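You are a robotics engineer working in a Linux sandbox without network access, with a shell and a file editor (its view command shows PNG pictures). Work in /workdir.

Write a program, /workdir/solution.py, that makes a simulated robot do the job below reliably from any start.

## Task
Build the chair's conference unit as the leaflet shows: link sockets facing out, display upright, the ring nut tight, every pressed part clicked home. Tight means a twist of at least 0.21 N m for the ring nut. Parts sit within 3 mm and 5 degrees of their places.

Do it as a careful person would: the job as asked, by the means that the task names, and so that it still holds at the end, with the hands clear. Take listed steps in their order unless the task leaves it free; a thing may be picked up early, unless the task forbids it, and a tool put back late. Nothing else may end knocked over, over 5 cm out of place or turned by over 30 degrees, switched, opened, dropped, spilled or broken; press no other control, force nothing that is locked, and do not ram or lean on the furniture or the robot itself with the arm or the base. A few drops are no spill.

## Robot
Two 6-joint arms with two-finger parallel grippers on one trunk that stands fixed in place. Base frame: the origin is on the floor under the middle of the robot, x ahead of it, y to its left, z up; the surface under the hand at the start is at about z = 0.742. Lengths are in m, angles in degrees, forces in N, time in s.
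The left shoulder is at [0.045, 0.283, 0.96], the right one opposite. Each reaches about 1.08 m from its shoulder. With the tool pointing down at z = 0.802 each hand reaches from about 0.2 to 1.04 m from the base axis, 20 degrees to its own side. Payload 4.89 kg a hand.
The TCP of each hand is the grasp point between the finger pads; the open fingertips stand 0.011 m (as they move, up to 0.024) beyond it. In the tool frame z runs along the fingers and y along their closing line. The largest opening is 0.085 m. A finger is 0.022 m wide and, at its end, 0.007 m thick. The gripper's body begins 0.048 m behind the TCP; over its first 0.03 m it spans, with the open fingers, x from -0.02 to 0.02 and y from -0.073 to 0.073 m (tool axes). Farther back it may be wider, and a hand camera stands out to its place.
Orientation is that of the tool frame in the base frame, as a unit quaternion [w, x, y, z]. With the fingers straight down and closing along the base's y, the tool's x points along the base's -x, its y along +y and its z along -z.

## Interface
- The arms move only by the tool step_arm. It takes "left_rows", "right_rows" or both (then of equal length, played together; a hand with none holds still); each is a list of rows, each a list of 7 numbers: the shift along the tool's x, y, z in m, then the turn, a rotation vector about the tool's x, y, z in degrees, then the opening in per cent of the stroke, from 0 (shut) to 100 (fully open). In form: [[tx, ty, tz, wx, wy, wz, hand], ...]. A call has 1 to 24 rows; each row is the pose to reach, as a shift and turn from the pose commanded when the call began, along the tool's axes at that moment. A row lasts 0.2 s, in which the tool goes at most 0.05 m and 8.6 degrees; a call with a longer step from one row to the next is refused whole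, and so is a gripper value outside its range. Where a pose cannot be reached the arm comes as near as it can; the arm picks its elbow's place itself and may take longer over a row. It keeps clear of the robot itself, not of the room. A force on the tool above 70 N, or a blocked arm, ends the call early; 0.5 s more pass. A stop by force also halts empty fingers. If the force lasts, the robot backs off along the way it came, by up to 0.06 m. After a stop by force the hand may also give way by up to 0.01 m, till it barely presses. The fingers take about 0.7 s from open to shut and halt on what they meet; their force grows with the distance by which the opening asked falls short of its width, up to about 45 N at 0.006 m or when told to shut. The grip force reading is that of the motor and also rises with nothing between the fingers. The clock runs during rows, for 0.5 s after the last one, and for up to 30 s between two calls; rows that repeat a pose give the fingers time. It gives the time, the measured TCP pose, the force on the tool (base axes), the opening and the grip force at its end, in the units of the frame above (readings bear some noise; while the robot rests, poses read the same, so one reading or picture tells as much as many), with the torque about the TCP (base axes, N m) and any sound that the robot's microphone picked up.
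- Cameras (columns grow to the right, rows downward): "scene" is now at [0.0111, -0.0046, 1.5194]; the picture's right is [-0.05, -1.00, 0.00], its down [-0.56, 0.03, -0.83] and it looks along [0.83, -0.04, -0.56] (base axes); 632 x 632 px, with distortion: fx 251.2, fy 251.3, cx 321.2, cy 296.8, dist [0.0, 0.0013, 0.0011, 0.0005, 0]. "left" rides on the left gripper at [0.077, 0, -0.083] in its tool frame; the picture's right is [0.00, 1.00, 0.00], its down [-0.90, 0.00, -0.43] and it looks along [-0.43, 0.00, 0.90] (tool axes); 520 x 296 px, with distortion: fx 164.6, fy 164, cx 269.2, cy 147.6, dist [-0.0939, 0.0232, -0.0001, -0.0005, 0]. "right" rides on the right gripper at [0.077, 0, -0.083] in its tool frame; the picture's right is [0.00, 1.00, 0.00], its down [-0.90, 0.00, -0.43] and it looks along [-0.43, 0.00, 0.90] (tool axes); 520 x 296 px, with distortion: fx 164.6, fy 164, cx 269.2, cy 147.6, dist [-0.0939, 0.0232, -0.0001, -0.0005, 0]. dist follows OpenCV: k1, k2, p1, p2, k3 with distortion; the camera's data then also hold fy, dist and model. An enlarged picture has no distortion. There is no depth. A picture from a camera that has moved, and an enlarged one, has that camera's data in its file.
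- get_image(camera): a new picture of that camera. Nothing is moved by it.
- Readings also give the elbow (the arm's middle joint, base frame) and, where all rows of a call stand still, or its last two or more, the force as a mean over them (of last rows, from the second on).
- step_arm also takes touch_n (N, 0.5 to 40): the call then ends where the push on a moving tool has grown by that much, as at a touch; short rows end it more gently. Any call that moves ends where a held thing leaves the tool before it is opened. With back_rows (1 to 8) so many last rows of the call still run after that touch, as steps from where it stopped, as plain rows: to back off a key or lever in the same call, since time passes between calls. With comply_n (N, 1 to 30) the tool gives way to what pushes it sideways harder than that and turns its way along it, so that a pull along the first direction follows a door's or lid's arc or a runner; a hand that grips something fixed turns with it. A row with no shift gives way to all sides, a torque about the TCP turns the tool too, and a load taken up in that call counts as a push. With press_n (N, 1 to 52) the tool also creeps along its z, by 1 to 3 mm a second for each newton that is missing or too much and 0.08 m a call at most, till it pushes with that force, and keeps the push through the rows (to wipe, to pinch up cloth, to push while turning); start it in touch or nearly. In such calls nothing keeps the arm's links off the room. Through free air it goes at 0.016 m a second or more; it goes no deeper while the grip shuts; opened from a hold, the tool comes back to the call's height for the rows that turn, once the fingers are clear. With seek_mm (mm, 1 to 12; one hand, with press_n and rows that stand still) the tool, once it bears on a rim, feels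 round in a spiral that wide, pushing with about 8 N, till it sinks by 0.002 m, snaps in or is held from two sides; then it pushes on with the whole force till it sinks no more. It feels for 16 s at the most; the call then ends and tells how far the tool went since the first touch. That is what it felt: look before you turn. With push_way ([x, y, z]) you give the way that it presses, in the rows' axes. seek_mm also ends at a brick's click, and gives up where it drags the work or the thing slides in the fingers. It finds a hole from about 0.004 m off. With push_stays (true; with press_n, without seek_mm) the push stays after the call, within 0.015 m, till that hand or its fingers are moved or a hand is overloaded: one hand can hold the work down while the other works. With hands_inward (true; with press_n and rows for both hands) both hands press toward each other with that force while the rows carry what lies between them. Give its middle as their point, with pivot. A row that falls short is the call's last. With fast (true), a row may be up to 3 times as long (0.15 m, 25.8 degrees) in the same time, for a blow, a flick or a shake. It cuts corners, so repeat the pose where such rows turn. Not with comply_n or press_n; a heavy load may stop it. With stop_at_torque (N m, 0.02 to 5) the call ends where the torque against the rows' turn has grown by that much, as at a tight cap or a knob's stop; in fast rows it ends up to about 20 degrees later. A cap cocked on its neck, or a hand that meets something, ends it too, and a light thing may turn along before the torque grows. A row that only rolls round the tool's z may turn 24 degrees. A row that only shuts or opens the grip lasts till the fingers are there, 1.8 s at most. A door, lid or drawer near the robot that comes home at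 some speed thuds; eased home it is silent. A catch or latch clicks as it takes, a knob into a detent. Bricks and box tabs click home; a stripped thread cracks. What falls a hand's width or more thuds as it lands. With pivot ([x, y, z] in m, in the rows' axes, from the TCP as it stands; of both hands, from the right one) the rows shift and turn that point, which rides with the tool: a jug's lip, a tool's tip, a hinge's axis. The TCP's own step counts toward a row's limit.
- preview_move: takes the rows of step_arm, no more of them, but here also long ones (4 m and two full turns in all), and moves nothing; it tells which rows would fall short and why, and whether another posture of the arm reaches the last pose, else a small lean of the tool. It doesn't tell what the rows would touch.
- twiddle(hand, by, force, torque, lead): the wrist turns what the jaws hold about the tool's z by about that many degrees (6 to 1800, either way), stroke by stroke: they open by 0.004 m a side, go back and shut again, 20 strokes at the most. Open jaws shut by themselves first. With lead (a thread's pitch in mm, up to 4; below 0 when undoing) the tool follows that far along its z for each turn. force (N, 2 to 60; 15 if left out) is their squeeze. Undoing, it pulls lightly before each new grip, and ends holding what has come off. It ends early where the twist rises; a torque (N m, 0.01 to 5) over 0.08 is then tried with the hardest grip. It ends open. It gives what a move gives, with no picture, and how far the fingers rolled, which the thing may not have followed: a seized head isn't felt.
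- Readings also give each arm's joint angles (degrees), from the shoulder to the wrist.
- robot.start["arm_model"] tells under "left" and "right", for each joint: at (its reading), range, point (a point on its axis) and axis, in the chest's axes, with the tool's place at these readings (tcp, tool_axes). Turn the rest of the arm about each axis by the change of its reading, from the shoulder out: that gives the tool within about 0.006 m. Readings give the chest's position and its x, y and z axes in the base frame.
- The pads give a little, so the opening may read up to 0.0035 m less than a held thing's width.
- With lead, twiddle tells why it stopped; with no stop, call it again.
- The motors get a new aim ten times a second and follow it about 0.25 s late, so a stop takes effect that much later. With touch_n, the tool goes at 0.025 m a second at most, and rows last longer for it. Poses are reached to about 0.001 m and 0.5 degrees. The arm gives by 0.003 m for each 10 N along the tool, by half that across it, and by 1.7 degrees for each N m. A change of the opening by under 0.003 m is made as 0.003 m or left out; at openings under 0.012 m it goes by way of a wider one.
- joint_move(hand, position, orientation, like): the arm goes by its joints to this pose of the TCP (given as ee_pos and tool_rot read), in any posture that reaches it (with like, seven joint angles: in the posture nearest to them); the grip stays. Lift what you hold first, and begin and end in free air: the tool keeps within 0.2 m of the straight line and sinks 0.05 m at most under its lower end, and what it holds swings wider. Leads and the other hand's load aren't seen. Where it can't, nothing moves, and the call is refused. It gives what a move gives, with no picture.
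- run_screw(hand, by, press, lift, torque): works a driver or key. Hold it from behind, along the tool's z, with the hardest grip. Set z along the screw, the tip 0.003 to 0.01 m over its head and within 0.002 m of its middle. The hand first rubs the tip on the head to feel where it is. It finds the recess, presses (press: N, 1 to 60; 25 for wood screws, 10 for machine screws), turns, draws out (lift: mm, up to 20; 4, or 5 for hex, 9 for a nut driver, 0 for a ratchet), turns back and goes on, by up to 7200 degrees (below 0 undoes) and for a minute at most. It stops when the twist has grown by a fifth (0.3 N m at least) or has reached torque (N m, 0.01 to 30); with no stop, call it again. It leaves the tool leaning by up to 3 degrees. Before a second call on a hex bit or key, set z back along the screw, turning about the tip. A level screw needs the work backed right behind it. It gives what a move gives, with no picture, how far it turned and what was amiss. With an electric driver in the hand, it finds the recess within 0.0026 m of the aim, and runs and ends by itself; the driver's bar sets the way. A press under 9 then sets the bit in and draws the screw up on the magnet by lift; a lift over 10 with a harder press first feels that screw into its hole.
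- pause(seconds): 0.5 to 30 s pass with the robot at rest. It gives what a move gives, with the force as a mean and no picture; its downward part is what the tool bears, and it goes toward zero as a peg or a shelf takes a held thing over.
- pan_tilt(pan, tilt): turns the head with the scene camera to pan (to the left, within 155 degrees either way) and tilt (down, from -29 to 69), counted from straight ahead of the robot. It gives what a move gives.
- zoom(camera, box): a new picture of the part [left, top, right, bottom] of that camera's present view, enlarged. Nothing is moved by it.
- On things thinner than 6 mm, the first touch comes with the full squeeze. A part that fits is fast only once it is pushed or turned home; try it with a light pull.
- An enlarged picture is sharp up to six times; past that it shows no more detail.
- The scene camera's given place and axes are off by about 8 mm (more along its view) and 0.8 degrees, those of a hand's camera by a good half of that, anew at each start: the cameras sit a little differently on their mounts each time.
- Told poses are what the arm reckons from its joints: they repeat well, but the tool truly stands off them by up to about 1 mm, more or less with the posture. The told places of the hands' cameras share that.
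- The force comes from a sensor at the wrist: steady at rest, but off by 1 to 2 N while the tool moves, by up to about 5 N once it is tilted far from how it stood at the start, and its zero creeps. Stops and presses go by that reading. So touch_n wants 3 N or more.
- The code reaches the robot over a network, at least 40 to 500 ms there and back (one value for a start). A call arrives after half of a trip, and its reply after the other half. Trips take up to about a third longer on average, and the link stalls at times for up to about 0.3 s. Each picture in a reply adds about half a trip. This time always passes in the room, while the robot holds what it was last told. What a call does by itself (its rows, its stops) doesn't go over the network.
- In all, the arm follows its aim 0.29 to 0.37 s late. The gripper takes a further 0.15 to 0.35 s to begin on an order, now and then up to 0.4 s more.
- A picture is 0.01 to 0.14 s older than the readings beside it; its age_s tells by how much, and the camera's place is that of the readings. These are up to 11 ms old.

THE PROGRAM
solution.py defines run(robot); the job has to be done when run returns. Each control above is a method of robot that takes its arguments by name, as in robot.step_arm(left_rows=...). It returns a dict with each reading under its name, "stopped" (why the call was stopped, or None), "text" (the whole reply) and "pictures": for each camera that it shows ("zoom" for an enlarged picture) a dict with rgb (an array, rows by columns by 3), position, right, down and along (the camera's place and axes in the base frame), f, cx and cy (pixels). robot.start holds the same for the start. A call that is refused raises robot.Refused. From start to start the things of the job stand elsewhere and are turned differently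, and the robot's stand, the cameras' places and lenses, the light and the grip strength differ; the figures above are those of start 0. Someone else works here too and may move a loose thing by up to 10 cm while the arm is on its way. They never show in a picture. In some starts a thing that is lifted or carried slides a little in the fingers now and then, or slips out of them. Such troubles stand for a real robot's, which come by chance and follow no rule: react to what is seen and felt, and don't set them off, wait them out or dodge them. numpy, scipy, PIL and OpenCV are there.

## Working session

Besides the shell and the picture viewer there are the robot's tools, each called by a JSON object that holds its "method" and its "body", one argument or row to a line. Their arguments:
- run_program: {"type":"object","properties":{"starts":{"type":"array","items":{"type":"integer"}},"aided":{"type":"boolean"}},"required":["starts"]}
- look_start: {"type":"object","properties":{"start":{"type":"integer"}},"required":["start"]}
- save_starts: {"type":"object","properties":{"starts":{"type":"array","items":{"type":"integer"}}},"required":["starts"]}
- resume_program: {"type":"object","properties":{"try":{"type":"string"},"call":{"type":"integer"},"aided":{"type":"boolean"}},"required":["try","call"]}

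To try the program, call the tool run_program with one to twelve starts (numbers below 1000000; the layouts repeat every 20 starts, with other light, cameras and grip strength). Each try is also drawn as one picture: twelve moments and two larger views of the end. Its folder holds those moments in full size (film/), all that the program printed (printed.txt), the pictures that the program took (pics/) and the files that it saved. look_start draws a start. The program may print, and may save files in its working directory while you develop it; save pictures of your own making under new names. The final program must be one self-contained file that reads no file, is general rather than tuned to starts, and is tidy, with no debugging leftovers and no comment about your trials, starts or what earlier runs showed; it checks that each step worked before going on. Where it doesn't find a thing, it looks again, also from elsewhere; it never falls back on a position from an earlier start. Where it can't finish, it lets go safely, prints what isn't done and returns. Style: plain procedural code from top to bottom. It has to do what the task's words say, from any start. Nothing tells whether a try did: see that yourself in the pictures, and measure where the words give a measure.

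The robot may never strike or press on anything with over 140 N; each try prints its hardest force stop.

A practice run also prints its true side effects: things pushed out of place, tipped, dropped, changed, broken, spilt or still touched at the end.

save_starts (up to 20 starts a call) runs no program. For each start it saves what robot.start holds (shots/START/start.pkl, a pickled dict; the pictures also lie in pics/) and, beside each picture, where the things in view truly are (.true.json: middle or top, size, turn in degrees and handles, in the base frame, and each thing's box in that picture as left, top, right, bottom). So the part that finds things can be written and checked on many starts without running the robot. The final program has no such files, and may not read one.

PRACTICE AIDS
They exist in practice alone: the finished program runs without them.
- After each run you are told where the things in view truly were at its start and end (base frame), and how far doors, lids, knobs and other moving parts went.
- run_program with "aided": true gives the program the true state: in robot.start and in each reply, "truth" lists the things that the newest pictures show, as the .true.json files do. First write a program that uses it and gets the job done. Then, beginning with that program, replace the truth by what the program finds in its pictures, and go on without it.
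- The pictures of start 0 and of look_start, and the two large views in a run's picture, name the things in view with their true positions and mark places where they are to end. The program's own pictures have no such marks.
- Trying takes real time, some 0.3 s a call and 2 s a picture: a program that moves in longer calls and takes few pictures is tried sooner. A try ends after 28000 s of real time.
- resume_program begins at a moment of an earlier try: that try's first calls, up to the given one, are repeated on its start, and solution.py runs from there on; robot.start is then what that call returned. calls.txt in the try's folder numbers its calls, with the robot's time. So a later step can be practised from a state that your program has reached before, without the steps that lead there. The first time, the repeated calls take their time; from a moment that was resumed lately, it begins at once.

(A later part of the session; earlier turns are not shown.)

```bash
cd /workdir && cat src/a_head.py src/d_arm.py src/j_main.py
```

```text
"""Builds the chair's conference unit in the order of its leaflet.

Lengths are in mm, angles in degrees, poses are 4 x 4 matrices in the base frame.
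A part's own frame has its origin under its middle, x to the unit's right, y to its rear, z up.
"""
from contextlib import suppress

import cv2
import numpy as np
from scipy.optimize import least_squares
from scipy.spatial.transform import Rotation

HANDS = ("left", "right")
UP = np.array([0.0, 0.0, 1.0])
# What is known so far: "last" readings, each hand's "aim", "where" the things are, what is "built", the "load" in hand.
state = {}


class Trouble(Exception):
    """A step did not work out."""


# ---------------------------------------------------------------- poses

def shift(x=0.0, y=0.0, z=0.0):
    pose = np.eye(4)
    pose[:3, 3] = x, y, z
    return pose


def turn(x=0.0, y=0.0, z=0.0):
    pose = np.eye(4)
    pose[:3, :3] = Rotation.from_rotvec([x, y, z], degrees=True).as_matrix()
    return pose


def twist(six):
    return shift(*six[:3]) @ turn(*six[3:])


def between(a, b):
    """Shift and turn that lead from pose a to pose b, along a's axes."""
    step = np.linalg.inv(a) @ b
    return np.r_[step[:3, 3], Rotation.from_matrix(step[:3, :3]).as_rotvec(degrees=True)]


def carry(pose, points):
    return np.asarray(points, float) @ pose[:3, :3].T + pose[:3, 3]


def local(pose, points):
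    return (np.asarray(points, float) - pose[:3, 3]) @ pose[:3, :3]


def unit_vector(vector):
    return vector / np.linalg.norm(vector)


def yaw_of(pose):
    return np.degrees(np.arctan2(pose[1, 0], pose[0, 0]))


def heading_of(pose):
    """The way that a tool faces, whatever its pitch."""
    return np.degrees(np.arctan2(-pose[0, 1], pose[1, 1]))


def lean_of(pose):
    return np.degrees(np.arccos(np.clip(pose[2, 2], -1, 1)))


def upright(x, y, yaw):
    return shift(x, y, state["table"]) @ turn(z=yaw)


def pointing(heading, pitch):
    """Tool axes with the fingers down, swung by pitch toward the heading; the camera is behind."""
    return turn(z=heading) @ turn(y=180 - pitch)


# ---------------------------------------------------------------- the arms

STROKE = 85.0
CAMERA = np.array([[0, -0.9025, -0.4307, 77], [1, 0, 0, 0], [0, -0.4307, 0.9025, -83], [0, 0, 0, 1]])
ARM_SPAN = 808.0


def call(control, **arguments):
    """Runs a control and keeps its readings. A part is heard to click or snap home, and to pop out again."""
    reply = getattr(state["robot"], control)(**arguments)
    state["last"].update(reply)
    sounds = " ".join(line for line in reply["text"].splitlines() if line.startswith("heard"))
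    latest = max(("click", "snap", "pop"), key=sounds.rfind)
    if latest in sounds:
        state["clicked"] = latest != "pop"
    if sounds or reply["stopped"]: log("!", sounds, reply["stopped"])  #dbg
    return reply


def tool(hand):
    w, x, y, z = state["last"][hand + "_tool_rot"]
    pose = shift(*(1000 * np.array(state["last"][hand + "_ee_pos"])))
    pose[:3, :3] = Rotation.from_quat([x, y, z, w]).as_matrix()
    return pose


def gap(hand):
    return 1000 * state["last"][hand + "_gripper_width"]


def force(hand):
    return np.array(state["last"][hand + "_ft_force"])


def tip_length(opening):
    """How far the fingertips stand beyond the TCP: they swing forward as they close."""
    return np.sqrt(57.5 ** 2 - (opening / 2 - 5.6) ** 2) - 33.1


def wrist_joints(hand, pose):
    """The places of the three wrist joints, from the tool back, with the tool at that pose."""
    side = 1 if hand == "left" else -1
    wrist = carry(pose, [0, 0, -242])
    x, y, _ = wrist - state["shoulder"][hand]
    azimuth = np.arctan2(y, x) + side * np.arcsin(min(1, 134 / np.hypot(x, y)))
    leftward = np.array([-np.sin(azimuth), np.cos(azimuth), 0])
    bend = wrist - 100 * unit_vector(np.cross(pose[:3, 2], leftward))
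    return wrist, bend, bend + 134 * side * leftward


def posture(hand, pose):
    """Distance from shoulder to wrist, and the last joint's angle, with the tool at that pose."""
    wrist, bend, forearm_end = wrist_joints(hand, pose)
    x, y, _ = (wrist - bend) @ pose[:3, :3]
    return np.linalg.norm(forearm_end - state["shoulder"][hand]), np.degrees(np.arctan2(y, -x))


def strain(hand, pose):
    """How awkward a pose is for the arm; infinite where it is out of reach."""
    span, roll = posture(hand, pose)
    if not 330 < span < ARM_SPAN or abs(roll) > 135:
        return np.inf
    return max(0, span - 765) / 15 + (roll / 70) ** 2


def drawn_in(hand, pose):
    """The pose, shifted toward the shoulder until the arm reaches it."""
    inward = np.r_[(state["shoulder"][hand] - pose[:3, 3])[:2], 0]
    while posture(hand, pose)[0] > ARM_SPAN:
        pose = shift(*(3 * unit_vector(inward))) @ pose
    return pose


def within_reach(points):
    return np.min([np.linalg.norm(points - state["shoulder"][hand], axis=-1) for hand in HANDS], axis=0) < 1130


def azimuth_to(hand, point):
    way = point[:2] - state["shoulder"][hand][:2]
    return np.degrees(np.arctan2(way[1], way[0]))


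def play(hand, poses, **options):
    """Runs one row for each pose, and keeps track of the pose that is commanded."""
    percent = float(np.clip(100 * state["opening"][hand] / STROKE, 0, 100))
    steps = [between(state["aim"][hand], pose) / [1000, 1000, 1000, 1, 1, 1] for pose in poses]
    reply = call("step_arm", **{hand + "_rows": [step.tolist() + [percent] for step in steps]}, **options)
    state["aim"][hand] = tool(hand) if reply["stopped"] else poses[-1]
    return reply


def move(hand, *goals, pace=45.0, settle=0, **options):
    """Takes the tool through the goals in straight lines, pace mm a row."""
    path, here = [], state["aim"][hand]
    for goal in goals:
        step = between(here, goal)
        count = int(max(1, np.ceil(np.linalg.norm(step[:3]) / pace), np.ceil(np.linalg.norm(step[3:]) / 8)))
        path += [here @ twist(step * (k + 1) / count) for k in range(count)]
        here = goal
    path += [here] * settle
    for first in range(0, len(path), 24):
        stopped = play(hand, path[first:first + 24], **options)["stopped"]
        if stopped:
            raise Trouble(f"the {hand} arm was stopped: {stopped}")


def arrive(hand, *goals, pace=45.0, tolerance=2.0):
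    """A move that ends at rest in free air, where it is corrected if need be and the force reading is zeroed."""
    move(hand, *goals, pace=pace, settle=3)
    error = between(state["aim"][hand], tool(hand))
    if np.abs(error).max() > tolerance:
        log("off aim", error)  #dbg
        state["aim"][hand] = tool(hand)
        move(hand, goals[-1], settle=3)
        error = between(state["aim"][hand], tool(hand))
    if np.abs(error).max() > 3:
        state["aim"][hand] = tool(hand)
        raise Trouble(f"the {hand} arm fell short")
    state["aim"][hand] = state["aim"][hand] @ twist(0.3 * error)
    state["tare"] = force(hand)


def push(hand, goal, limit):
    """Lowers the tool to the goal in short steps, giving way to side forces, until a click or the limit in N.

    Gives the height that is left.
    """
    for _ in range(30):
        felt, off = force(hand) - state["tare"], (tool(hand) - goal)[:3, 3]
        log("  push", off, felt, (state["aim"][hand] - tool(hand))[:3, 3])  #dbg
        if state["clicked"] or felt[2] > limit or off[2] < -2.5:
            break
        sideways = 0.25 * felt[:2] if np.linalg.norm(felt) > 2.5 else np.clip(-0.3 * off[:2], -0.2, 0.2)
        move(hand, shift(*sideways, -np.clip(0.4 * (limit + 3 - felt[2]), 1, 4)) @ state["aim"][hand], settle=1)
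    return off[2]


def raised(hand, pose):
    """The pose, lifted to where the hand and its load pass over everything on the mat."""
    level = state["table"] + (365 if "gooseneck" in state["built"] else 108)
    return drawn_in(hand, shift(z=max(0, level - pose[2, 3])) @ pose)


def rise(hand):
    here = state["aim"][hand]
    lift = (raised(hand, here) - here)[2, 3]
    if lift > 3:
        move(hand, shift(z=min(lift / 2, 25)) @ here, raised(hand, here), pace=25)


def travel(hand, goal):
    """Goes up, across by way of a point between that is nearer to the robot, and down to the goal."""
    rise(hand)
    here, there = state["aim"][hand], raised(hand, goal)
    (x0, y0, z0), (x1, y1, z1) = here[:3, 3], there[:3, 3]
    headings = []
    for pose in (here, there):
        ahead = azimuth_to(hand, pose[:3, 3])
        headings.append(ahead + (heading_of(pose) - ahead + 180) % 360 - 180)
    start, end = turn(z=-headings[0]) @ here, turn(z=-headings[1]) @ there
    halfway = turn(z=np.mean(headings)) @ start @ twist(between(start, end) / 2)
    halfway[:3, 3] = (x0 + x1) / 2 - 0.1 * abs(y1 - y0), (y0 + y1) / 2, max(z0, z1)
    arrive(hand, drawn_in(hand, halfway), there, there, drawn_in(hand, goal))


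def park(hand):
    """Takes an arm out to its side, clear of the other one and of the head's view."""
    side = 1 if hand == "left" else -1
    place = shift(380, side * 640, 1030) @ pointing(side * 30, 0)
    if np.linalg.norm(between(place, state["aim"][hand])) > 10:
        travel(hand, place)


def use(hand):
    park("left" if hand == "right" else "right")
    state["hand"], state["table"] = hand, state["heights"].get(hand, state["table"])


def grip(hand, opening):
    """Drives the fingers to an opening, and again where a stop has halted them on the way."""
    state["opening"][hand] = opening
    for _ in range(3):
        if not play(hand, [state["aim"][hand]] * 2)["stopped"]:
            break


def gripper_solids(opening):
    """Fingers, linkage, body and camera as slabs in the tool's frame."""
    tip, inner = tip_length(opening), opening / 2
    solids = [slab(-110, -48, box(0, 0, 76, 76, 30)), slab(-101, -65, box(77, 0, 40, 32))]
    for side in (-1, 1):
        solids += [slab(tip - 38, tip, box(0, side * (inner + 4), 22.5, 8)),
                   slab(tip - 45, tip - 18, box(0, side * (inner + 8), 28, 14)),
                   slab(tip - 100, tip - 38, box(0, side * (inner + 12), 40, 24)),
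                   slab(tip - 100, tip - 44, box(0, side * (inner + 28), 28, 18))]
    return solids


# ---------------------------------------------------------------- the job

TRIES = 7


def build_in(name):
    """Takes a part from wherever it lies to its seat."""
    if name not in state["where"] or kind(name) in state["doubted"]:
        seek(name)
    for _ in range(8):
        if near_seat(name, state["where"][name]):
            break
        way, to_seat = next_way(name)
        take_up(name, way, to_seat)
        if to_seat:
            insert(way["end"])
            leave_in_seat()
            break
        lay_down(way["end"])
        if fallen(name, way["start"]) or perched(name, way["start"]):
            seek(name)
    else:
        raise Trouble(f"the {name} cannot be set upright")
    del state["where"][name]
    state["built"].append(name)


def free_hand():
    """After a step has gone wrong: puts back what the hand still holds, and takes the hand up."""
    hand, load = state["hand"], state["load"]
    call("pause", seconds=1.5)
    state["aim"][hand] = tool(hand)
    if load and holds_something(hand) and (tool(hand) @ load["held"])[2, 3] > state["where"][load["name"]][2, 3] + 5:
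        lay_down(state["where"][load["name"]])
    elif load and holds_something(hand):
        let_go()
    elif state["last"][hand + "_grip_force"] > 1:
        grip(hand, min(gap(hand) + FULL_PLAY, STROKE))
    state["load"] = None
    rise(hand)


def persist(step, *arguments):
    """Runs a step; where it goes wrong, frees the hand, looks at the table anew and runs it again."""
    for tries in range(TRIES):
        try:
            if tries:
                free_hand()
            if tries and step is not get_bearings:
                look_again()
            return step(*arguments)
        except (Trouble, state["robot"].Refused) as trouble:
            reason = str(trouble)
            state["doubted"].update(map(kind, arguments))
            print("Trouble:", reason[:100]); log("TROUBLE", reason); photo()  #dbg
    raise Trouble(reason)


def run(robot):
    start = robot.start
    state.update(robot=robot, last=dict(start), lens=start["pictures"], table=742.0, heights={}, where={}, built=[],
                 tried=[], slides=[], doubted=set(), hand="left", load=None, clicked=False, opening=dict.fromkeys(HANDS, STROKE),
                 shoulder={hand: 1000 * np.add(start["chest position"], start["arm_model"][hand]["point"][0]) for hand in HANDS})
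    state["aim"] = {hand: tool(hand) for hand in HANDS}
    to_do = list(SEATS)
    try:
        call("pan_tilt", pan=5, tilt=41)
        persist(get_bearings)
        for name in SEATS:
            persist(remember_unit)
            state["clicked"] = False
            persist(build_in, name)
            if name in PRESSED:
                persist(press_home, name)
            if name == "nut":
                persist(tighten)
            to_do.remove(name)
            dump()  #dbg
        print("The conference unit is built.")
    except Trouble as trouble:
        print(f"Stopped, because {trouble}. Not done: {', '.join(to_do)}.")
    try:
        free_hand()
        for hand in HANDS:
            park(hand)
    except (Trouble, robot.Refused) as trouble:
        print(f"The hands could not be taken clear: {trouble}.")
    final_report()  #dbg
```

```bash
cd /workdir && cat src/h_plan.py src/h_seek.py
```

```text
# ---------------------------------------------------------------- choosing hand and grasp

# Where a part is held: x, y, the fingertips' height, and its width for each way that the hand may face.
GRASPS = {
    "driver": (0, 0, 12, {0: 45}),
    "ballast": (0, 0, 7.5, {0: 48, 90: 26}),
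    "socket": (0, 0, 7.5, {0: 22, 180: 22}),
    "board": (0, 21, 12.6, {0: 28, 180: 28}),
    "display": (0, 0, 3, {0: 76, 90: 42, -90: 42}),
    "cover": (-17.5, 14, 7, {0: 36.5, 180: 36.5}),
    "grille": (0, 0, 5.5, {0: 54.5}),
    "nut": (0, 0, 1.5, {0: 29.5}),
    "knob": (0, 0, 2, {0: 20}),
    "red key": (0, 0, 1.5, {0: 44, 90: 18}),
    "blue key": (0, 0, 1.5, {0: 24, 90: 18}),
    "orange key": (0, 0, 1.5, {0: 17}),
    "yellow key": (0, 0, 1.5, {0: 17}),
    "green key": (0, 0, 1.5, {0: 17}),
    "gooseneck": (0, 0, 18, {0: 20.3}),
    "foam": (0, 0, 12, {0: 26}),
}
# How much wider than a part the fingers open: at the least, and where there is room.
LEAST_PLAY, FULL_PLAY = 5, 12
# The foam is squeezed only by this much, so that its bore stays open.
FOAM_SQUEEZE = 4


def grasp_pose(name, facing, pitch):
    """The tool's pose in a part's frame; a leaning hand is set so that its pads still cover the part's middle."""
    x, y, low, widths = GRASPS[kind(name)]
    sine, cosine = np.sin(np.radians(pitch)), np.cos(np.radians(pitch))
    ahead = {"socket": -1.5, "cover": np.interp(pitch, [10, 20, 40], [0, 6, 9.5]),
             "gooseneck": 9.5 - 11 * abs(cosine)}.get(kind(name), 11 * sine)
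    return (shift(x, y) @ turn(z=facing) @ shift(0, ahead, low + 11 * sine) @ pointing(90, pitch)
            @ shift(z=-tip_length(widths[facing])))


def usual_grasps(name):
    """The ways to hold a part that stands as it should: the tool's pose in its frame, its width there, and a price."""
    return [(grasp_pose(name, facing, pitch), width, (pitch / 20) ** 2 + 2 * (facing != 0))
            for facing, width in GRASPS[kind(name)][3].items()
            for pitch in (range(40, 61, 5) if name == "gooseneck" else range(0, 46, 5))]


def odd_grasps(name, start, end):
    """More ways to hold a part, across its middle, that keep the fingertips off the table at both of its poses."""
    if name == "gooseneck":
        return [(grasp_pose(name, 0, pitch), GRASPS[name][3][0], 9) for pitch in range(70, 131, 10)]
    points, found = hull_points(SHAPES[kind(name)]), []
    for side in (turn(), turn(z=180), turn(z=90), turn(z=-90), turn(y=90), turn(y=-90)) if tumbles(name) else ():
        along = points @ side[:3, 0]
        width = np.ptp(along)
        middle = (points[along < along.min() + 0.6].mean(axis=0) + points[along > along.max() - 0.6].mean(axis=0)) / 2
        corners = [(x, y, 0) for x in (-11, 11) for y in (-width / 2 - 8, width / 2 + 8)]
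        for pitch in range(0, 360, 5):
            axes = shift(*middle) @ side @ pointing(90, pitch)
            leans, deepest = np.array([180 - lean_of(pose @ axes) for pose in (start, end)]), 8
            if leans.max() > 62 or max(abs((pose @ axes)[2, 1]) for pose in (start, end)) > 0.5:
                continue
            for depth, aside in [(depth, aside) for depth in range(8, -2, -1) for aside in (0, 2, -2, 4, -4, 6, -6)]:
                tips = axes @ shift(aside, 0, depth)
                lowest = min(carry(pose @ tips, corners)[:, 2].min() for pose in (start, end))
                if depth <= min(deepest, 10 - abs(aside)) and lowest > state["table"] + 1.4:
                    found.append((tips @ shift(z=-tip_length(width)), width, 0.5 * (8 - depth) + ((leans / 45) ** 2).sum()))
                    deepest = depth - 3 if perched(name, start) else -np.inf
    return found


def cloud(solids):
    """Points all over the solids' skins."""
    found = []
    for solid in solids:
        axes = [np.linspace(low, high, int(np.clip((high - low) / 3, 3, 30))) for low, high in solid["bounds"].T]
        points = np.vstack([np.stack(np.meshgrid(*axes), axis=-1).reshape(-1, 3)]
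                           + [rim(piece["z"][-1], piece["shapes"][-1])[:, :3] for piece in (solid, *solid["holes"])])
        found.append(points[np.abs(depth_in(solid, points) - 3.4) < 3.6])
    return np.vstack(found)


def obstacles(but):
    return np.vstack([carry(pose, cloud(solids)) for solids, pose in scenery(but)])


def clearance(hand, pose, opening, points):
    """How far hand and wrist stay from the points, and all of them but the fingertips from the table."""
    solids = [slab(-300, -110, disc(0, 0, 110))] + gripper_solids(opening)
    near = local(pose, points)
    near = near[(np.abs(near - [20, 0, -135]) < [90, 100, 170]).all(axis=1)]
    room = [-depth_in(solid, near).max(initial=-10) for solid in solids]
    joints = np.array([*wrist_joints(hand, pose), state["shoulder"][hand]])
    tall = points[points[:, 2] > joints[:, 2].min() - 75]
    for a, b in zip(joints, joints[1:]):
        share = np.clip((tall - a) @ (b - a) / ((b - a) @ (b - a)), 0, 1)
        room.append(np.linalg.norm(tall - a - share[:, None] * (b - a), axis=1).min(initial=75) - 65)
    return min(*room, carry(pose, hull_points(solids[:3]))[:, 2].min() - state["table"] - 5)


def alike(name, pose):
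    """The poses in which a part looks the same."""
    spins = (0,) if abs(pose[2, 2]) < 0.7 else range(0, 360, 15) if name in ANY_WAY else (0, 180) if name in TWO_WAY else (0,)
    return [pose @ turn(z=spin) for spin in spins]


def holds(name, grasps, poses, wanted=6.0):
    """For each hand and grasp that can hold the part at one of the poses: a cost, and the best pose. wanted is room in mm."""
    points, found = obstacles(name), {}
    for hand in HANDS:
        for number, (grasp, width, price) in enumerate(grasps):
            price += (hand != state["hand"]) + 2 * state["tried"].count((name, hand, number))
            costs, best = [price + strain(hand, shift(z=32) @ pose @ grasp) for pose in poses], np.inf
            for i in np.argsort(costs)[:40]:
                if costs[i] >= best:
                    break
                room = clearance(hand, poses[i] @ grasp, min(width + LEAST_PLAY, STROKE), points)
                cost = costs[i] + 1.5 * max(0, wanted - room) ** 2 / wanted
                if room > 0.3 and cost < best:
                    best, found[hand, number] = cost, (cost, poses[i])
    return found


def holds_at_seat(name):
    """The cover is let go a little above its seat, since one finger reaches through its window."""
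    return holds(name, usual_grasps(name), alike(name, seat_of(name) @ shift(z=3.5 * (name == "cover"))), 2.5)


def best_way(grasps, starts, ends):
    """The cheapest hold that serves at both ends, with the part's two poses; else None."""
    ways = [{"hand": hand, "number": number, "grasp": grasps[number][0], "width": grasps[number][1],
             "cost": cost + ends[hand, number][0], "start": pose, "end": ends[hand, number][1]}
            for (hand, number), (cost, pose) in starts.items() if (hand, number) in ends]
    return min(ways, key=lambda way: way["cost"], default=None)


def free_spots(name, pose):
    """Poses of a part on bare mat, tilted like the given one, at places that both arms reach most easily."""
    solids, view = SHAPES[kind(name)], state["overview"]
    radius = np.linalg.norm(hull_points(solids) - middle_of(solids), axis=1).max() + 30
    patch = np.vstack([rim(0, disc(0, 0, 2 * r))[:, :3] for r in np.arange(5, radius, 8)])
    bare = [np.array([x, y]) for x in range(480, 900, 15) for y in range(-360, 600, 15)
            if pixel_values(coloured(view, "mat"), project(view, carry(upright(x, y, 0), patch))).mean() > 0.985]
    places = []
    for place in sorted(bare, key=lambda place: max(np.linalg.norm(state["shoulder"][hand][:2] - place) for hand in HANDS)):
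        if len(places) < 10 and all(np.linalg.norm(place - other) > 70 for other in places):
            places.append(place)
    yaws = (0,) if name in ROUND and not fallen(name, pose) else range(0, 360, 30)
    return [laid_at(name, turn(z=yaw) @ pose, place) for place in places for yaw in yaws]


def righted(name, pose):
    """The pose in which a fallen part is let go so that it tips onto its foot, or from its head onto its side."""
    if lean_of(pose) > 135:
        axis, angle = unit_vector(-pose[:3, 0] * [1, 1, 0]), 90
    else:
        axis, angle = unit_vector(np.cross(pose[:3, 2], UP)), lean_of(pose)
    points = carry(turn(*(angle * axis)) @ pose, hull_points(SHAPES[kind(name)]))
    steady = np.degrees(np.arctan2(np.ptp(points @ np.cross(UP, axis)), np.ptp(points[:, 2])))
    return grounded(name, turn(*(max(angle - 0.4 * steady, 0) * axis)) @ pose)


def next_way(name):
    """The part's next step, and whether it ends in the seat.

    A fallen part is turned up on the mat. If it lies on another thing, or no one grasp serves for the step, it goes
    to a free spot first.
    """
    pose = state["where"][name]
    flat = levelled(name, pose)
    if fallen(name, flat):
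        goal = righted(name, flat)
        grasps, level_grasps = odd_grasps(name, flat, goal), []
        ends = holds(name, grasps, free_spots(name, goal))
    else:
        grasps, level_grasps = usual_grasps(name), usual_grasps(name)
        ends = holds_at_seat(name)
    way = not perched(name, pose) and best_way(grasps, holds(name, grasps, alike(name, pose)), ends)
    if way:
        return way, not fallen(name, flat)
    level_grasps += odd_grasps(name, pose, flat)
    starts, detours = holds(name, level_grasps, alike(name, pose)), []
    for spot in free_spots(name, flat) if starts and ends else ():
        onward = len(detours) < 12 and best_way(grasps, holds(name, grasps, alike(name, spot)), ends)
        way = onward and best_way(level_grasps, starts, holds(name, level_grasps, alike(name, spot)))
        if way:
            detours.append(dict(way, cost=way["cost"] + 2 * onward["cost"]))
    if not detours:
        raise Trouble(f"no hand can take the {name} to its seat")
    return min(detours, key=lambda way: way["cost"]), False


# ---------------------------------------------------------------- seeking a part that is lost or has fallen

def nearer_hand(place):
    return min(HANDS, key=lambda hand: np.linalg.norm(place - state["shoulder"][hand]) + 60 * (hand != state["hand"]))


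def look_from(hand, pose, place, margin):
    """A picture of a place, taken with the open hand at that pose; None where there is no room for the hand."""
    if clearance(hand, pose, STROKE, obstacles(None)) < 8:
        return None
    use(hand)
    rise(hand)
    state["opening"][hand] = STROKE
    travel(hand, pose)
    return snap(hand, place[None], margin)


def hide_known_edges(view, but):
    """Marks the edges of the known things in a picture, so that they are not taken for those of another."""
    view["screens"], lines = scenery(but), []
    for solids, pose in scenery(but):
        alone = dict(view, screens=[])
        pose, _ = fit(solids, pose, [alone], [2, 2, 0.5, 0.1, 0.1, 2])
        points, tangents = visible_edges(solids, pose, alone)
        half = np.clip(np.ptp(hull_points(solids), axis=0).max() / 60, 1.5, 3.5)
        lines += list(project(view, carry(pose, np.stack([points - half * tangents, points + half * tangents], axis=1))))
    cv2.polylines(view["open"], [np.rint(line).astype(np.int32) for line in lines], False, 0, 4)


def look_round(name, place):
    """Pictures of a place from three sides, in which to seek a part. Close to the leaflet, its print is left out."""
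    hand, size, leaflet, views = nearer_hand(place), size_of(name), state["where"].get("leaflet"), []
    for heading in azimuth_to(hand, place) + np.array([-75, 0, 75, 38, -38]):
        view = len(views) < 3 and look_from(hand, viewpoint(hand, place, heading, 20, 150 + size / 2), place, size / 2 + 25)
        if view:
            views.append(view)
    [overlay(v, [], "ins%d%s" % (k, name)) for k, v in enumerate(views)]; log("ROUND", name, place, size)  #dbg
    for view in views:
        if leaflet is not None and local(leaflet, place)[1] > -70:
            hide(view, carry(leaflet @ shift(y=-8), hull_points(SHAPES["leaflet"])))
        hide_known_edges(view, name)
    return views


def cells(points):
    return tuple(np.clip(np.rint(points[..., k] / 4).astype(int) + 400, 0, 799) for k in (0, 1))


def relief(but):
    """The height of the table and of the known things, cell by cell."""
    points, heights = obstacles(but), np.full((800, 800), state["table"], np.float32)
    np.maximum.at(heights, cells(points), points[:, 2])
    return cv2.morphologyEx(heights, cv2.MORPH_CLOSE, np.ones((3, 3)))


def rated(solids, pose, views, heights):
    """How many edges in the pictures a pose explains, the pose, and the share of its edges that are found."""
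    skin = carry(pose, cloud(solids))
    floating = (skin[:, 2] - heights[cells(skin)]).min() > 6
    sunk = np.mean(skin[:, 2] < cv2.erode(heights, np.ones((3, 3)))[cells(skin)] - 4) > 0.15
    if floating or sunk or skin[:, 2].min() < state["table"] - 3:
        return -999, pose, 0.0
    count = sum(len(visible_edges(solids, pose, view)[0]) for view in views)
    share = np.mean([fit(solids, pose, [view], [0.6, 0.6, 0.3, 0.2, 0.2, 0.3])[1] for view in views]) * min(1, count / 60)
    return (share - 0.5) * count, pose, share


def lies_on_table(name, place, views):
    """The best pose of a part near a place for each way that it can lie on the table."""
    spacing = np.clip(200 / size_of(name), 3, 10)
    for rest in [flip @ rest for rest in [resting(name)] + tumbles(name) for flip in (turn(), turn(z=180))]:
        pose, _ = settle_on_table(name, laid_at(name, rest, place), views, 16, 2, np.arange(0, 180, spacing))
        pose, _ = settle_on_table(name, pose, views, 3, 0.7, spacing * np.arange(-1, 1.1, 0.25))
        yield fit(SHAPES[kind(name)], pose, views, [2, 2, 0.3, 0.5, 0.5, 3], (4, 3, 2, 2))[0]


def dropped(name, pose, views, heights):
    """Lets a part's model down on the known things at a grid of places round its pose; gives the best match with the pictures."""
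    solids, size = SHAPES[kind(name)], size_of(name)
    step = min(1.5 + size / 16, 9)
    grid, skin = lattice((10 + 0.3 * size, 10 + 0.3 * size, 0), step), cloud(solids)
    skin = carry(pose, skin[::len(skin) // 200 + 1]) + grid[:, None]
    grid[:, 2] = np.percentile(heights[cells(skin)] - skin[..., 2], 97, axis=1)
    middle = grid[len(grid) // 2]
    return best_shift(solids, shift(*middle) @ pose, views, grid - middle, step)


def lies_on_things(name, place, views, heights):
    """The best poses of a part that lies on or against the known things near a place, tilted in any way."""
    solids, size = SHAPES[kind(name)], size_of(name)
    tilts = [turn()] + [turn(*(k * min(18, 2600 / size) * axis)) for axis in np.eye(2) for k in (-2, -1, 1, 2)]
    for rest in [turn(z=quarter) @ rest for rest in [resting(name)] + tumbles(name) for quarter in range(0, 360, 90)]:
        _, pose = best_of(dropped(name, laid_at(name, turn(z=yaw) @ tilt @ rest, place), views, heights)
                          for yaw in np.arange(0, 90, min(15, 1500 / size)) for tilt in tilts)
        for angle in (10, 7, 4, 2) if size < 150 else (5, 3, 2, 1):
            step = 0.6 + angle * size / 200
            for axis in np.eye(3)[::-1]:
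                _, pose = best_of(best_shift(solids, spun(solids, pose, k * angle * axis), views, step * lattice((2, 2, 2), 1), step)
                                  for k in (-1, 0, 1))
        for reaches in ((6, 4, 3), (3, 2, 2)):
            pose, _ = fit(solids, pose, views, [3, 3, 3, 8, 8, 8], reaches)
        if name in ANY_WAY:
            pose = pose @ turn(z=np.degrees(np.arctan2(-pose[2, 0], pose[2, 1])) + 180 * (name == "gooseneck"))
        yield pose


def lie_of(name, place, views):
    """The pose that explains most edges in close pictures of a part near a place, and the share of its edges that are found."""
    solids, heights = SHAPES[kind(name)], relief(name)
    options = [rated(solids, pose, views, heights) for pose in lies_on_table(name, place, views)]
    if best_of(options)[2] < 0.7 and np.linalg.norm((obstacles(name) - place)[:, :2], axis=1).min() < size_of(name):
        tilted = [rated(solids, pose, views, heights) for pose in lies_on_things(name, place, views, heights)]
        options += [(0.8 * merit, pose, share) for merit, pose, share in tilted if share > 0.6]
    log("lies", [(round(lean_of(pose)), round(pose[2, 3]), round(float(share), 2), round(merit)) for merit, pose, share in sorted(options, key=lambda o: -o[0])[:4]])  #dbg
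    return best_of(options)[1:]


def inspect(name, place):
    """Looks at a place from three sides; if the part lies there, whichever way up, notes its pose and says so."""
    views = look_round(name, place)
    if not views:
        return False
    pose, share = lie_of(name, place, views)
    log("INSPECT", name, place, carry(pose, middle_of(SHAPES[kind(name)])), lean_of(pose), share, [(t["centre"], t.get("tilt")) for t in trues(name)]); overlay(views[0], [(SHAPES[kind(name)], pose)], "lie" + name)  #dbg
    if share > 0.5:
        state["where"][name] = pose
    return share > 0.5


def unlike_mat(view):
    """The open pixels within the mat's outline that do not show the mat."""
    return cv2.erode(mat_area(view), np.ones((15, 15))) & cv2.erode(view["open"], np.ones((7, 7))) & (1 - coloured(view, "mat"))


def changed(view, before):
    """The open pixels that do not show what an earlier picture from the same pose did."""
    low, high = (spread(before, np.ones((5, 5))) for spread in (cv2.erode, cv2.dilate))
    differs = ((view["smooth"] < 0.9 * low - 5) | (view["smooth"] > 1.1 * high + 5)).any(axis=2) * view["open"]
    return cv2.morphologyEx(cv2.morphologyEx(differs, cv2.MORPH_OPEN, np.ones((2, 2))), cv2.MORPH_CLOSE, np.ones((11, 11)))


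def strays(view, name, marked):
    """Places where patches of the marked pixels have about the part's size and colours, likeliest first."""
    count, labels, sizes, centres = cv2.connectedComponentsWithStats(cv2.morphologyEx(marked, cv2.MORPH_OPEN, np.ones((3, 3))))
    matching = np.max([coloured(view, colour) for colour, _, _ in LOOKS[kind(name)]], axis=0)
    girth = np.prod(np.ptp(hull_points(SHAPES[kind(name)]), axis=0)) ** (1 / 3)
    heights, depths, found = relief(name), np.arange(100, 1600, 2), []
    for k in range(1, count):
        ray = carry(eye(view), depths[:, None] * np.r_[(centres[k] - view["centre"]) / view["f"], 1])
        hit = np.argmax(ray[:, 2] < heights[cells(ray)] + 10)
        ratio = np.sqrt(sizes[k, cv2.CC_STAT_AREA]) * depths[hit] / view["f"] / girth
        found.append(((0.3 + matching[labels == k].mean()) * min(ratio, 1 / ratio) ** 2 * (hit > 0), ray[hit]))
    log("strays", sorted([(round(float(score), 2), place.round().tolist()) for score, place in found if score > 0.05])[::-1][:6])  #dbg
    return [place for score, place in sorted(found, key=lambda entry: -entry[0]) if score > 0.12 and within_reach(place)][:3]


def unit_from_above(hand):
    middle = carry(state["where"]["shell"], [0, -10, 20])
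    distance = 470 if "gooseneck" in state["built"] else 230
    return look_from(hand, viewpoint(hand, middle, yaw_of(state["where"]["shell"]) + 90, -6, distance), middle, 115)


def remember_unit():
    """Keeps a picture of the unit, against which a part that falls on it will stand out."""
    state["portrait"] = unit_from_above(state["hand"])
    if state["portrait"]: overlay(state["portrait"], [], "before")  #dbg


def strays_on_unit(name):
    view = state["portrait"] and unit_from_above(state["portrait"]["camera"])
    if view: overlay(view, [], "after" + name)  #dbg
    return strays(view, name, changed(view, state["portrait"]["smooth"])) if view else []


def strays_near(name, place, height):
    """Places where a hand sees something like the part, from that high over a point of the table."""
    hand = nearer_hand(place)
    view = look_from(hand, viewpoint(hand, place, azimuth_to(hand, place), 0, height), place, 0.7 * height)
    if view is None:
        return []
    hide_known(view, name)
    return strays(view, name, unlike_mat(view))


def likely_places(name):
    """Where a part may lie: at its last place, on the unit, where the head sees something new, and all over the mat."""
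    middle, view, unit = middle_of(SHAPES[kind(name)]), state["overview"], state["where"]["shell"][:3, 3]
    if name in state["where"]:
        place = carry(state["where"].pop(name), middle)
        yield place
        yield from strays_near(name, place, 220)
    yield from strays_on_unit(name)
    yield from strays(view, name, view["new"])
    yield from (place for place in strays(view, name, unlike_mat(view)) if np.linalg.norm(place - unit) < 540)
    for offset in [(x, y, 0) for x in (60, -200) for y in (0, -300, 300)]:
        yield from strays_near(name, unit + offset, 300)
    yield carry(seat_of(name), middle)


def seek(name):
    if not any(inspect(name, place) for place in likely_places(name)):
        raise Trouble(f"the {name} was not found")
```

```bash
cd /workdir && cat src/i_hand.py
```

```text
# ---------------------------------------------------------------- taking, setting and pressing

def look_closely(name, hand, grasp, pose):
    """The pose of a part on the table, as the hand sees it on its way there."""
    if name == "gooseneck":
        travel(hand, viewpoint(hand, carry(pose, [0, 0, 40]), heading_of(pose @ grasp), -15, 190))
    else:
        travel(hand, shift(*(20 * (pose @ grasp)[:2, 0]), 110 if name == "cover" else 75) @ pose @ grasp)
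    view = snap(hand, carry(pose, hull_points(SHAPES[kind(name)])), 18)
    view["screens"].append((unit_solids(), state["where"]["shell"]))
    seen, share = settle_on_table(name, pose, [view], 13, 0.8, np.arange(-6, 7, 1.5))
    log("seen", between(pose, seen), share, true_off(name, seen)); overlay(view, [(SHAPES[kind(name)], seen)], "take" + name)  #dbg
    if share < (0.42 if kind(name) in state["doubted"] else 0.66):
        raise Trouble(f"the {name} is not where it was seen")
    return seen


def take_up(name, way, to_seat):
    """Grips a loose part and lifts it."""
    hand, grasp, width, pose = way["hand"], way["grasp"], way["width"], way["start"]
    log("TAKE", name, hand, way["number"], round(180 - lean_of(pose @ grasp)), round(180 - lean_of(way["end"] @ grasp)), way["cost"])  #dbg
    state["tried"].append((name, hand, way["number"]))
    use(hand)
    rise(hand)
    room = clearance(hand, pose @ grasp, min(width + LEAST_PLAY, STROKE), obstacles(name))
    state["opening"][hand] = min(width + np.clip(1.4 * room + 1.5, LEAST_PLAY, FULL_PLAY), STROKE)
    closing = (pose @ grasp)[:3, 1]
    above = unit_vector(UP - closing[2] * closing)
    if fallen(name, pose) or perched(name, pose):
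        travel(hand, shift(*(60 * above)) @ pose @ grasp)
    else:
        pose = look_closely(name, hand, grasp, grounded(name, pose))
    state["where"][name] = pose
    arrive(hand, drawn_in(hand, shift(*(60 * above)) @ pose @ grasp), shift(*(28 * above)) @ pose @ grasp, pace=25)
    move(hand, pose @ grasp, pace=5, settle=2, touch_n=10)
    if np.abs(between(pose @ grasp, tool(hand))).max() > 2.5:
        state["aim"][hand] = tool(hand)
        raise Trouble(f"the {hand} arm fell short")
    for opening in [width - FOAM_SQUEEZE] * 2 if name == "foam" else [0]:
        grip(hand, opening)
    state["load"] = {"name": name, "hand": hand, "width": width, "held": np.linalg.inv(tool(hand)) @ pose}
    log("shut", gap(hand), state["last"][hand + "_grip_force"], between(pose @ grasp, tool(hand)))  #dbg
    if to_seat:
        measure_load()
    check_grip()
    rise(hand)
    check_grip()


def holds_something(hand):
    return gap(hand) > 3 and state["last"][hand + "_grip_force"] > 1


def check_grip():
    name, hand, width = (state["load"][key] for key in ("name", "hand", "width"))
    if not (holds_something(hand) and -3.6 - 3 * (name == "foam") < gap(hand) - width < 2):
        log("grip", gap(hand), state["last"][hand + "_grip_force"])  #dbg
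        raise Trouble(f"the {name} is not rightly in the fingers")


def measure_load():
    """Measures how the part sits in the fingers, but for its distance, which a picture tells poorly.

    A part that has slid since the picture before has to be put down and gripped anew.
    """
    check_grip()
    load = state["load"]
    name, hand = load["name"], load["hand"]
    solids = SHAPES[name][:2] if name == "gooseneck" else SHAPES[kind(name)]
    if name == "foam":
        solids = [dict(solid, shapes=solid["shapes"] * [1, 1, gap(hand) / 26, 1, gap(hand) / 26]) for solid in solids]
    before = tool(hand) @ load.get("seen", load["held"])
    view = snap(hand, carry(before, hull_points(solids)), 12)
    start = before if "seen" in load else sweep(solids, before, [view], (2.5, 2.5, 0), 0.5)
    pose, share = fit(solids, start, [view], [2, 2, 2, 1.5, 1.5, 0 if name in ROUND else 1], (10, 6, 4, 3, 2, 2))
    middle = carry(pose, middle_of(solids))
    ray = unit_vector(middle - eye(view)[:3, 3])
    slide = np.linalg.norm(np.cross(middle - carry(before, middle_of(solids)), ray))
    swing = abs(between(before, pose)[3:] @ before[:3, :3].T @ tool(hand)[:3, 1])
    log("in hand" if "seen" in load else "gripped", between(before, pose), share, "slide", slide, swing, true_off(name, tool(hand) @ load["held"])); overlay(view, [(solids, pose)], ("hand" if "seen" in load else "grip") + name)  #dbg
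    slid = "seen" in load and (slide > 1.3 or swing > 2.2 or share < load["share"] - 0.22)
    if share < 0.36 or slid and state["slides"].count(name) < 2:
        state["slides"].append(name)
        raise Trouble(f"the {name} has slid in the fingers")
    farther = (middle - carry(tool(hand) @ load["held"], middle_of(solids))) @ ray
    load.update(seen=np.linalg.inv(tool(hand)) @ pose, share=share, held=np.linalg.inv(tool(hand)) @ shift(*(-farther * ray)) @ pose)


def holding_at(pose):
    """The tool's pose that puts the held part at the given one."""
    return pose @ np.linalg.inv(state["load"]["held"])


def let_go():
    """Takes the load off the part, opens the fingers a little and draws them away."""
    load, hand = state["load"], state["load"]["hand"]
    state["load"] = None
    move(hand, tool(hand), pace=10)
    grip(hand, min(max(load["width"], gap(hand)) + LEAST_PLAY, STROKE))
    back_off(hand, load["name"])


def back_off(hand, name):
    here = state["aim"][hand]
    if name == "gooseneck":
        arrive(hand, here @ shift(z=-80), pace=20)
    else:
        arrive(hand, shift(z=25) @ here, drawn_in(hand, shift(z=60) @ here), pace=15)


def lay_down(pose):
    """Sets the held part on the table."""
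    name, hand = state["load"]["name"], state["load"]["hand"]
    travel(hand, shift(z=70) @ holding_at(pose))
    arrive(hand, shift(z=30) @ holding_at(pose), pace=15)
    state["clicked"] = False
    push(hand, holding_at(pose), 3)
    state["where"][name] = pose
    let_go()


def head_offset(hand):
    """How far the microphone's head stands off its nominal place."""
    solids, nominal = SHAPES["gooseneck"][3:], seat_of("gooseneck")
    view = snap(hand, carry(nominal, hull_points(solids)), 12)
    pose, share = fit(solids, sweep(solids, nominal, [view], (6, 6, 0), 0.5), [view], [3, 3, 0.3, 0, 0, 0])
    log("head", between(nominal, pose), share); overlay(view, [(solids, pose)], "head")  #dbg
    return (pose - nominal)[:3, 3] * (share > 0.4)


def insert(end):
    """Sets the held part into its seat, turned as in the given pose; where it bears on a rim, it tries all round."""
    name, hand = state["load"]["name"], state["load"]["hand"]
    touch, inside = DEPTHS[kind(name)]
    spin = np.linalg.inv(seat_of(name)) @ end
    off_wall = -2 * (kind(name) == "socket")
    for radius in (0.8, 1.6):
        travel(hand, holding_at(seat_of(name) @ shift(0, off_wall, max(touch + 20, 70 - SEATS[name][2])) @ spin))
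        measure_load()
        measure_unit(hand, [(SHAPES[kind(name)], tool(hand) @ state["load"]["held"])])
        goal = holding_at(seat_of(name) @ spin)
        if name == "foam":
            goal = shift(*head_offset(hand)) @ goal
        arrive(hand, drawn_in(hand, shift(*(off_wall * end[:2, 1]), touch + 16) @ goal), pace=15, tolerance=0.6)
        log("hover", between(shift(*(off_wall * end[:2, 1]), touch + 16) @ goal, tool(hand)))  #dbg
        state["clicked"], height = False, touch + 1
        for offset in [0, *(radius * np.exp(1j * np.radians([0, 180, 60, 240, 120, 300])))]:
            spot = shift(offset.real, offset.imag) @ goal
            with suppress(Trouble):
                move(hand, shift(z=height + 1.5) @ spot, pace=5, settle=2, **({} if offset else {"touch_n": 12}))
            check_grip()
            height = push(hand, spot, 10)
            log("peck", offset, height, true_seat(name, hand))  #dbg
            if height < inside + 2 and name in PRESSED:
                height = push(hand, spot, 32)
            if height < inside or state["clicked"]:
                return
    raise Trouble(f"the {name} does not go into its seat")


def leave_in_seat():
    """Lets go of a part that has been set in. Unless it has clicked it is looked at, and held again where it sits wrongly."""
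    load = state["load"]
    name, hand, seated = load["name"], load["hand"], tool(load["hand"])
    if name in PRESSED and not state["clicked"]:
        move(hand, seated, pace=10, settle=2)
        if name != "foam" and not sits_right(hand, name):
            raise Trouble(f"the {name} does not sit right")
    let_go()
    if name not in PRESSED:
        measure_unit(hand, [(SHAPES[kind(name)], seat_of(name))])
        if not sits_right(hand, name):
            move(hand, shift(z=25) @ seated, seated, pace=5, settle=2, touch_n=10)
            grip(hand, 0)
            state["load"] = load
            raise Trouble(f"the {name} does not sit right")


def best_hold(name):
    """The hand, and the tool's pose, that best hold a part in its seat."""
    ends = holds_at_seat(name)
    if not ends:
        raise Trouble(f"no hand reaches the seat of the {name}")
    way = best_way(usual_grasps(name), ends, ends)
    return way["hand"], way["end"] @ way["grasp"]


def press_home(name):
    """Presses a part that stands in its seat until it clicks: with the shut fingertips, the plug by its cone."""
    if state["clicked"]:
        return
    hand, grasp = best_hold(name)
    grasp = np.linalg.inv(seat_of(name)) @ grasp
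    use(hand)
    rise(hand)
    if name == "gooseneck":
        state["opening"][hand] = 40
        travel(hand, seat_of(name) @ shift(z=30) @ grasp @ shift(z=-80))
        measure_unit(hand)
        goal = seat_of(name) @ shift(z=30) @ grasp
        arrive(hand, goal, pace=15)
        grip(hand, 0)
        push(hand, shift(z=-10) @ goal, 55)
        move(hand, tool(hand), pace=10)
        grip(hand, 40)
    else:
        grasp[:3, 3] = 0, 0, SHAPES[name][-1]["z"][-1]
        grasp = grasp @ shift(-11 * (lean_of(grasp) < 178), 0, -tip_length(0))
        state["opening"][hand] = 0
        travel(hand, seat_of(name) @ shift(z=DEPTHS[name][0] + 24) @ grasp)
        measure_unit(hand)
        goal = seat_of(name) @ grasp
        arrive(hand, shift(z=DEPTHS[name][0] + 3) @ goal, pace=15)
        push(hand, goal, 55)
    back_off(hand, name)
    if not state["clicked"]:
        raise Trouble(f"the {name} did not click home")


# ---------------------------------------------------------------- the ring nut

def nut_stroke():
    """The hand, its grasp, and the angles between which it can swing round the nut clockwise."""
    axis, spins = seat_of("nut") @ shift(z=0.5), np.arange(150, -151, -10)
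    points, options = obstacles(None), []
    for hand in HANDS:
        for pitch in range(0, 41, 5):
            grasp = grasp_pose("nut", 0, pitch)
            poses = [axis @ turn(z=spin) @ grasp for spin in spins]
            marks = "".join("+" if strain(hand, pose) < 2.5 and clearance(hand, pose, 40, points) > 2 else " " for pose in poses)
            longest = max(marks.split(), key=len, default="")
            usable = spins[marks.find(longest):][:len(longest)][max(0, len(longest) - 13) // 2:][:13]
            if len(usable) > 4:
                options.append((len(usable) - pitch / 5 + 2 * (hand == state["hand"]), hand, grasp, usable[0], usable[-1]))
    if not options:
        raise Trouble("no hand can turn the nut")
    return max(options, key=lambda option: option[0])[1:]


def nut_torque(hand):
    """The torque on the tool about the nut's axis."""
    lever = (tool(hand) - seat_of("nut"))[:3, 3] / 1000
    return state["last"][hand + "_wrist_torque"][2] + np.cross(lever, force(hand))[2]


def draw_tight(hand, poses):
    """Turns the nut through the poses with a firm grip until it resists, lets go, and gives the twist that it has borne.

    The reading drifts as the hand swings, so the twist is counted from the higher one with open fingers, before or after.
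    """
    torques = [nut_torque(hand)]
    grip(hand, 0)
    if abs(gap(hand) - 29) > 3.6:
        raise Trouble("the nut is not rightly in the fingers")
    for pose in poses:
        move(hand, pose, settle=2)
        torques.append(nut_torque(hand))
        grown = max(torques) - torques[0]
        if grown > 0.33 or len(torques) > 7 and grown < 0.12:
            break
    move(hand, tool(hand))
    grip(hand, 40)
    call("pause", seconds=0.5)
    log("firm", np.array(torques) - torques[0], "after", nut_torque(hand) - torques[0])  #dbg
    return max(torques) - max(torques[0], nut_torque(hand))


def tighten():
    """Runs the nut down with a light grip, stroke by stroke; whenever it feels snug, a firm grip tries to draw it tight."""
    hand, grasp, first, last = nut_stroke()
    log("NUT", hand, first, last, 180 - lean_of(grasp))  #dbg

    def swung(spins, height=0):
        return [seat_of("nut") @ turn(z=spin) @ shift(z=height) @ grasp for spin in spins]

    use(hand)
    rise(hand)
    state["opening"][hand] = 40
    travel(hand, *swung([(first + last) / 2], 40))
    measure_unit(hand)
    move(hand, *swung(np.linspace((first + last) / 2, first, 9), 25))
    move(hand, *swung([first]), pace=5, settle=2, touch_n=10)
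    run_down, alarm, snug = 0, 0.14, False
    for _ in range(50):
        if snug:
            if draw_tight(hand, swung(np.arange(first - 2.5, first - 40.1, -2.5))) > 0.27:
                break
            alarm, snug = alarm + 0.04, False
        else:
            grip(hand, 27)
            spins = np.arange(first - 7.5, last - 0.1, -7.5)
            snug = play(hand, swung([*spins, spins[-1]]), stop_at_torque=alarm)["stopped"] or run_down > 1300
            log("stroke", run_down, nut_torque(hand), force(hand) - state["tare"], gap(hand), state["last"][hand + "_grip_force"])  #dbg
            move(hand, tool(hand))
            grip(hand, 40)
        now = yaw_of(np.linalg.inv(seat_of("nut")) @ tool(hand) @ np.linalg.inv(grasp))
        run_down += first - now
        arrive(hand, *swung(np.linspace(now, first, int((first - now) / 7.5) + 2)[1:]))
    else:
        raise Trouble("the nut does not get tight")
    back_off(hand, "nut")
    measure_unit(hand)
    if not sits_right(hand, "nut"):
        raise Trouble("the nut is stuck above its seat")
```

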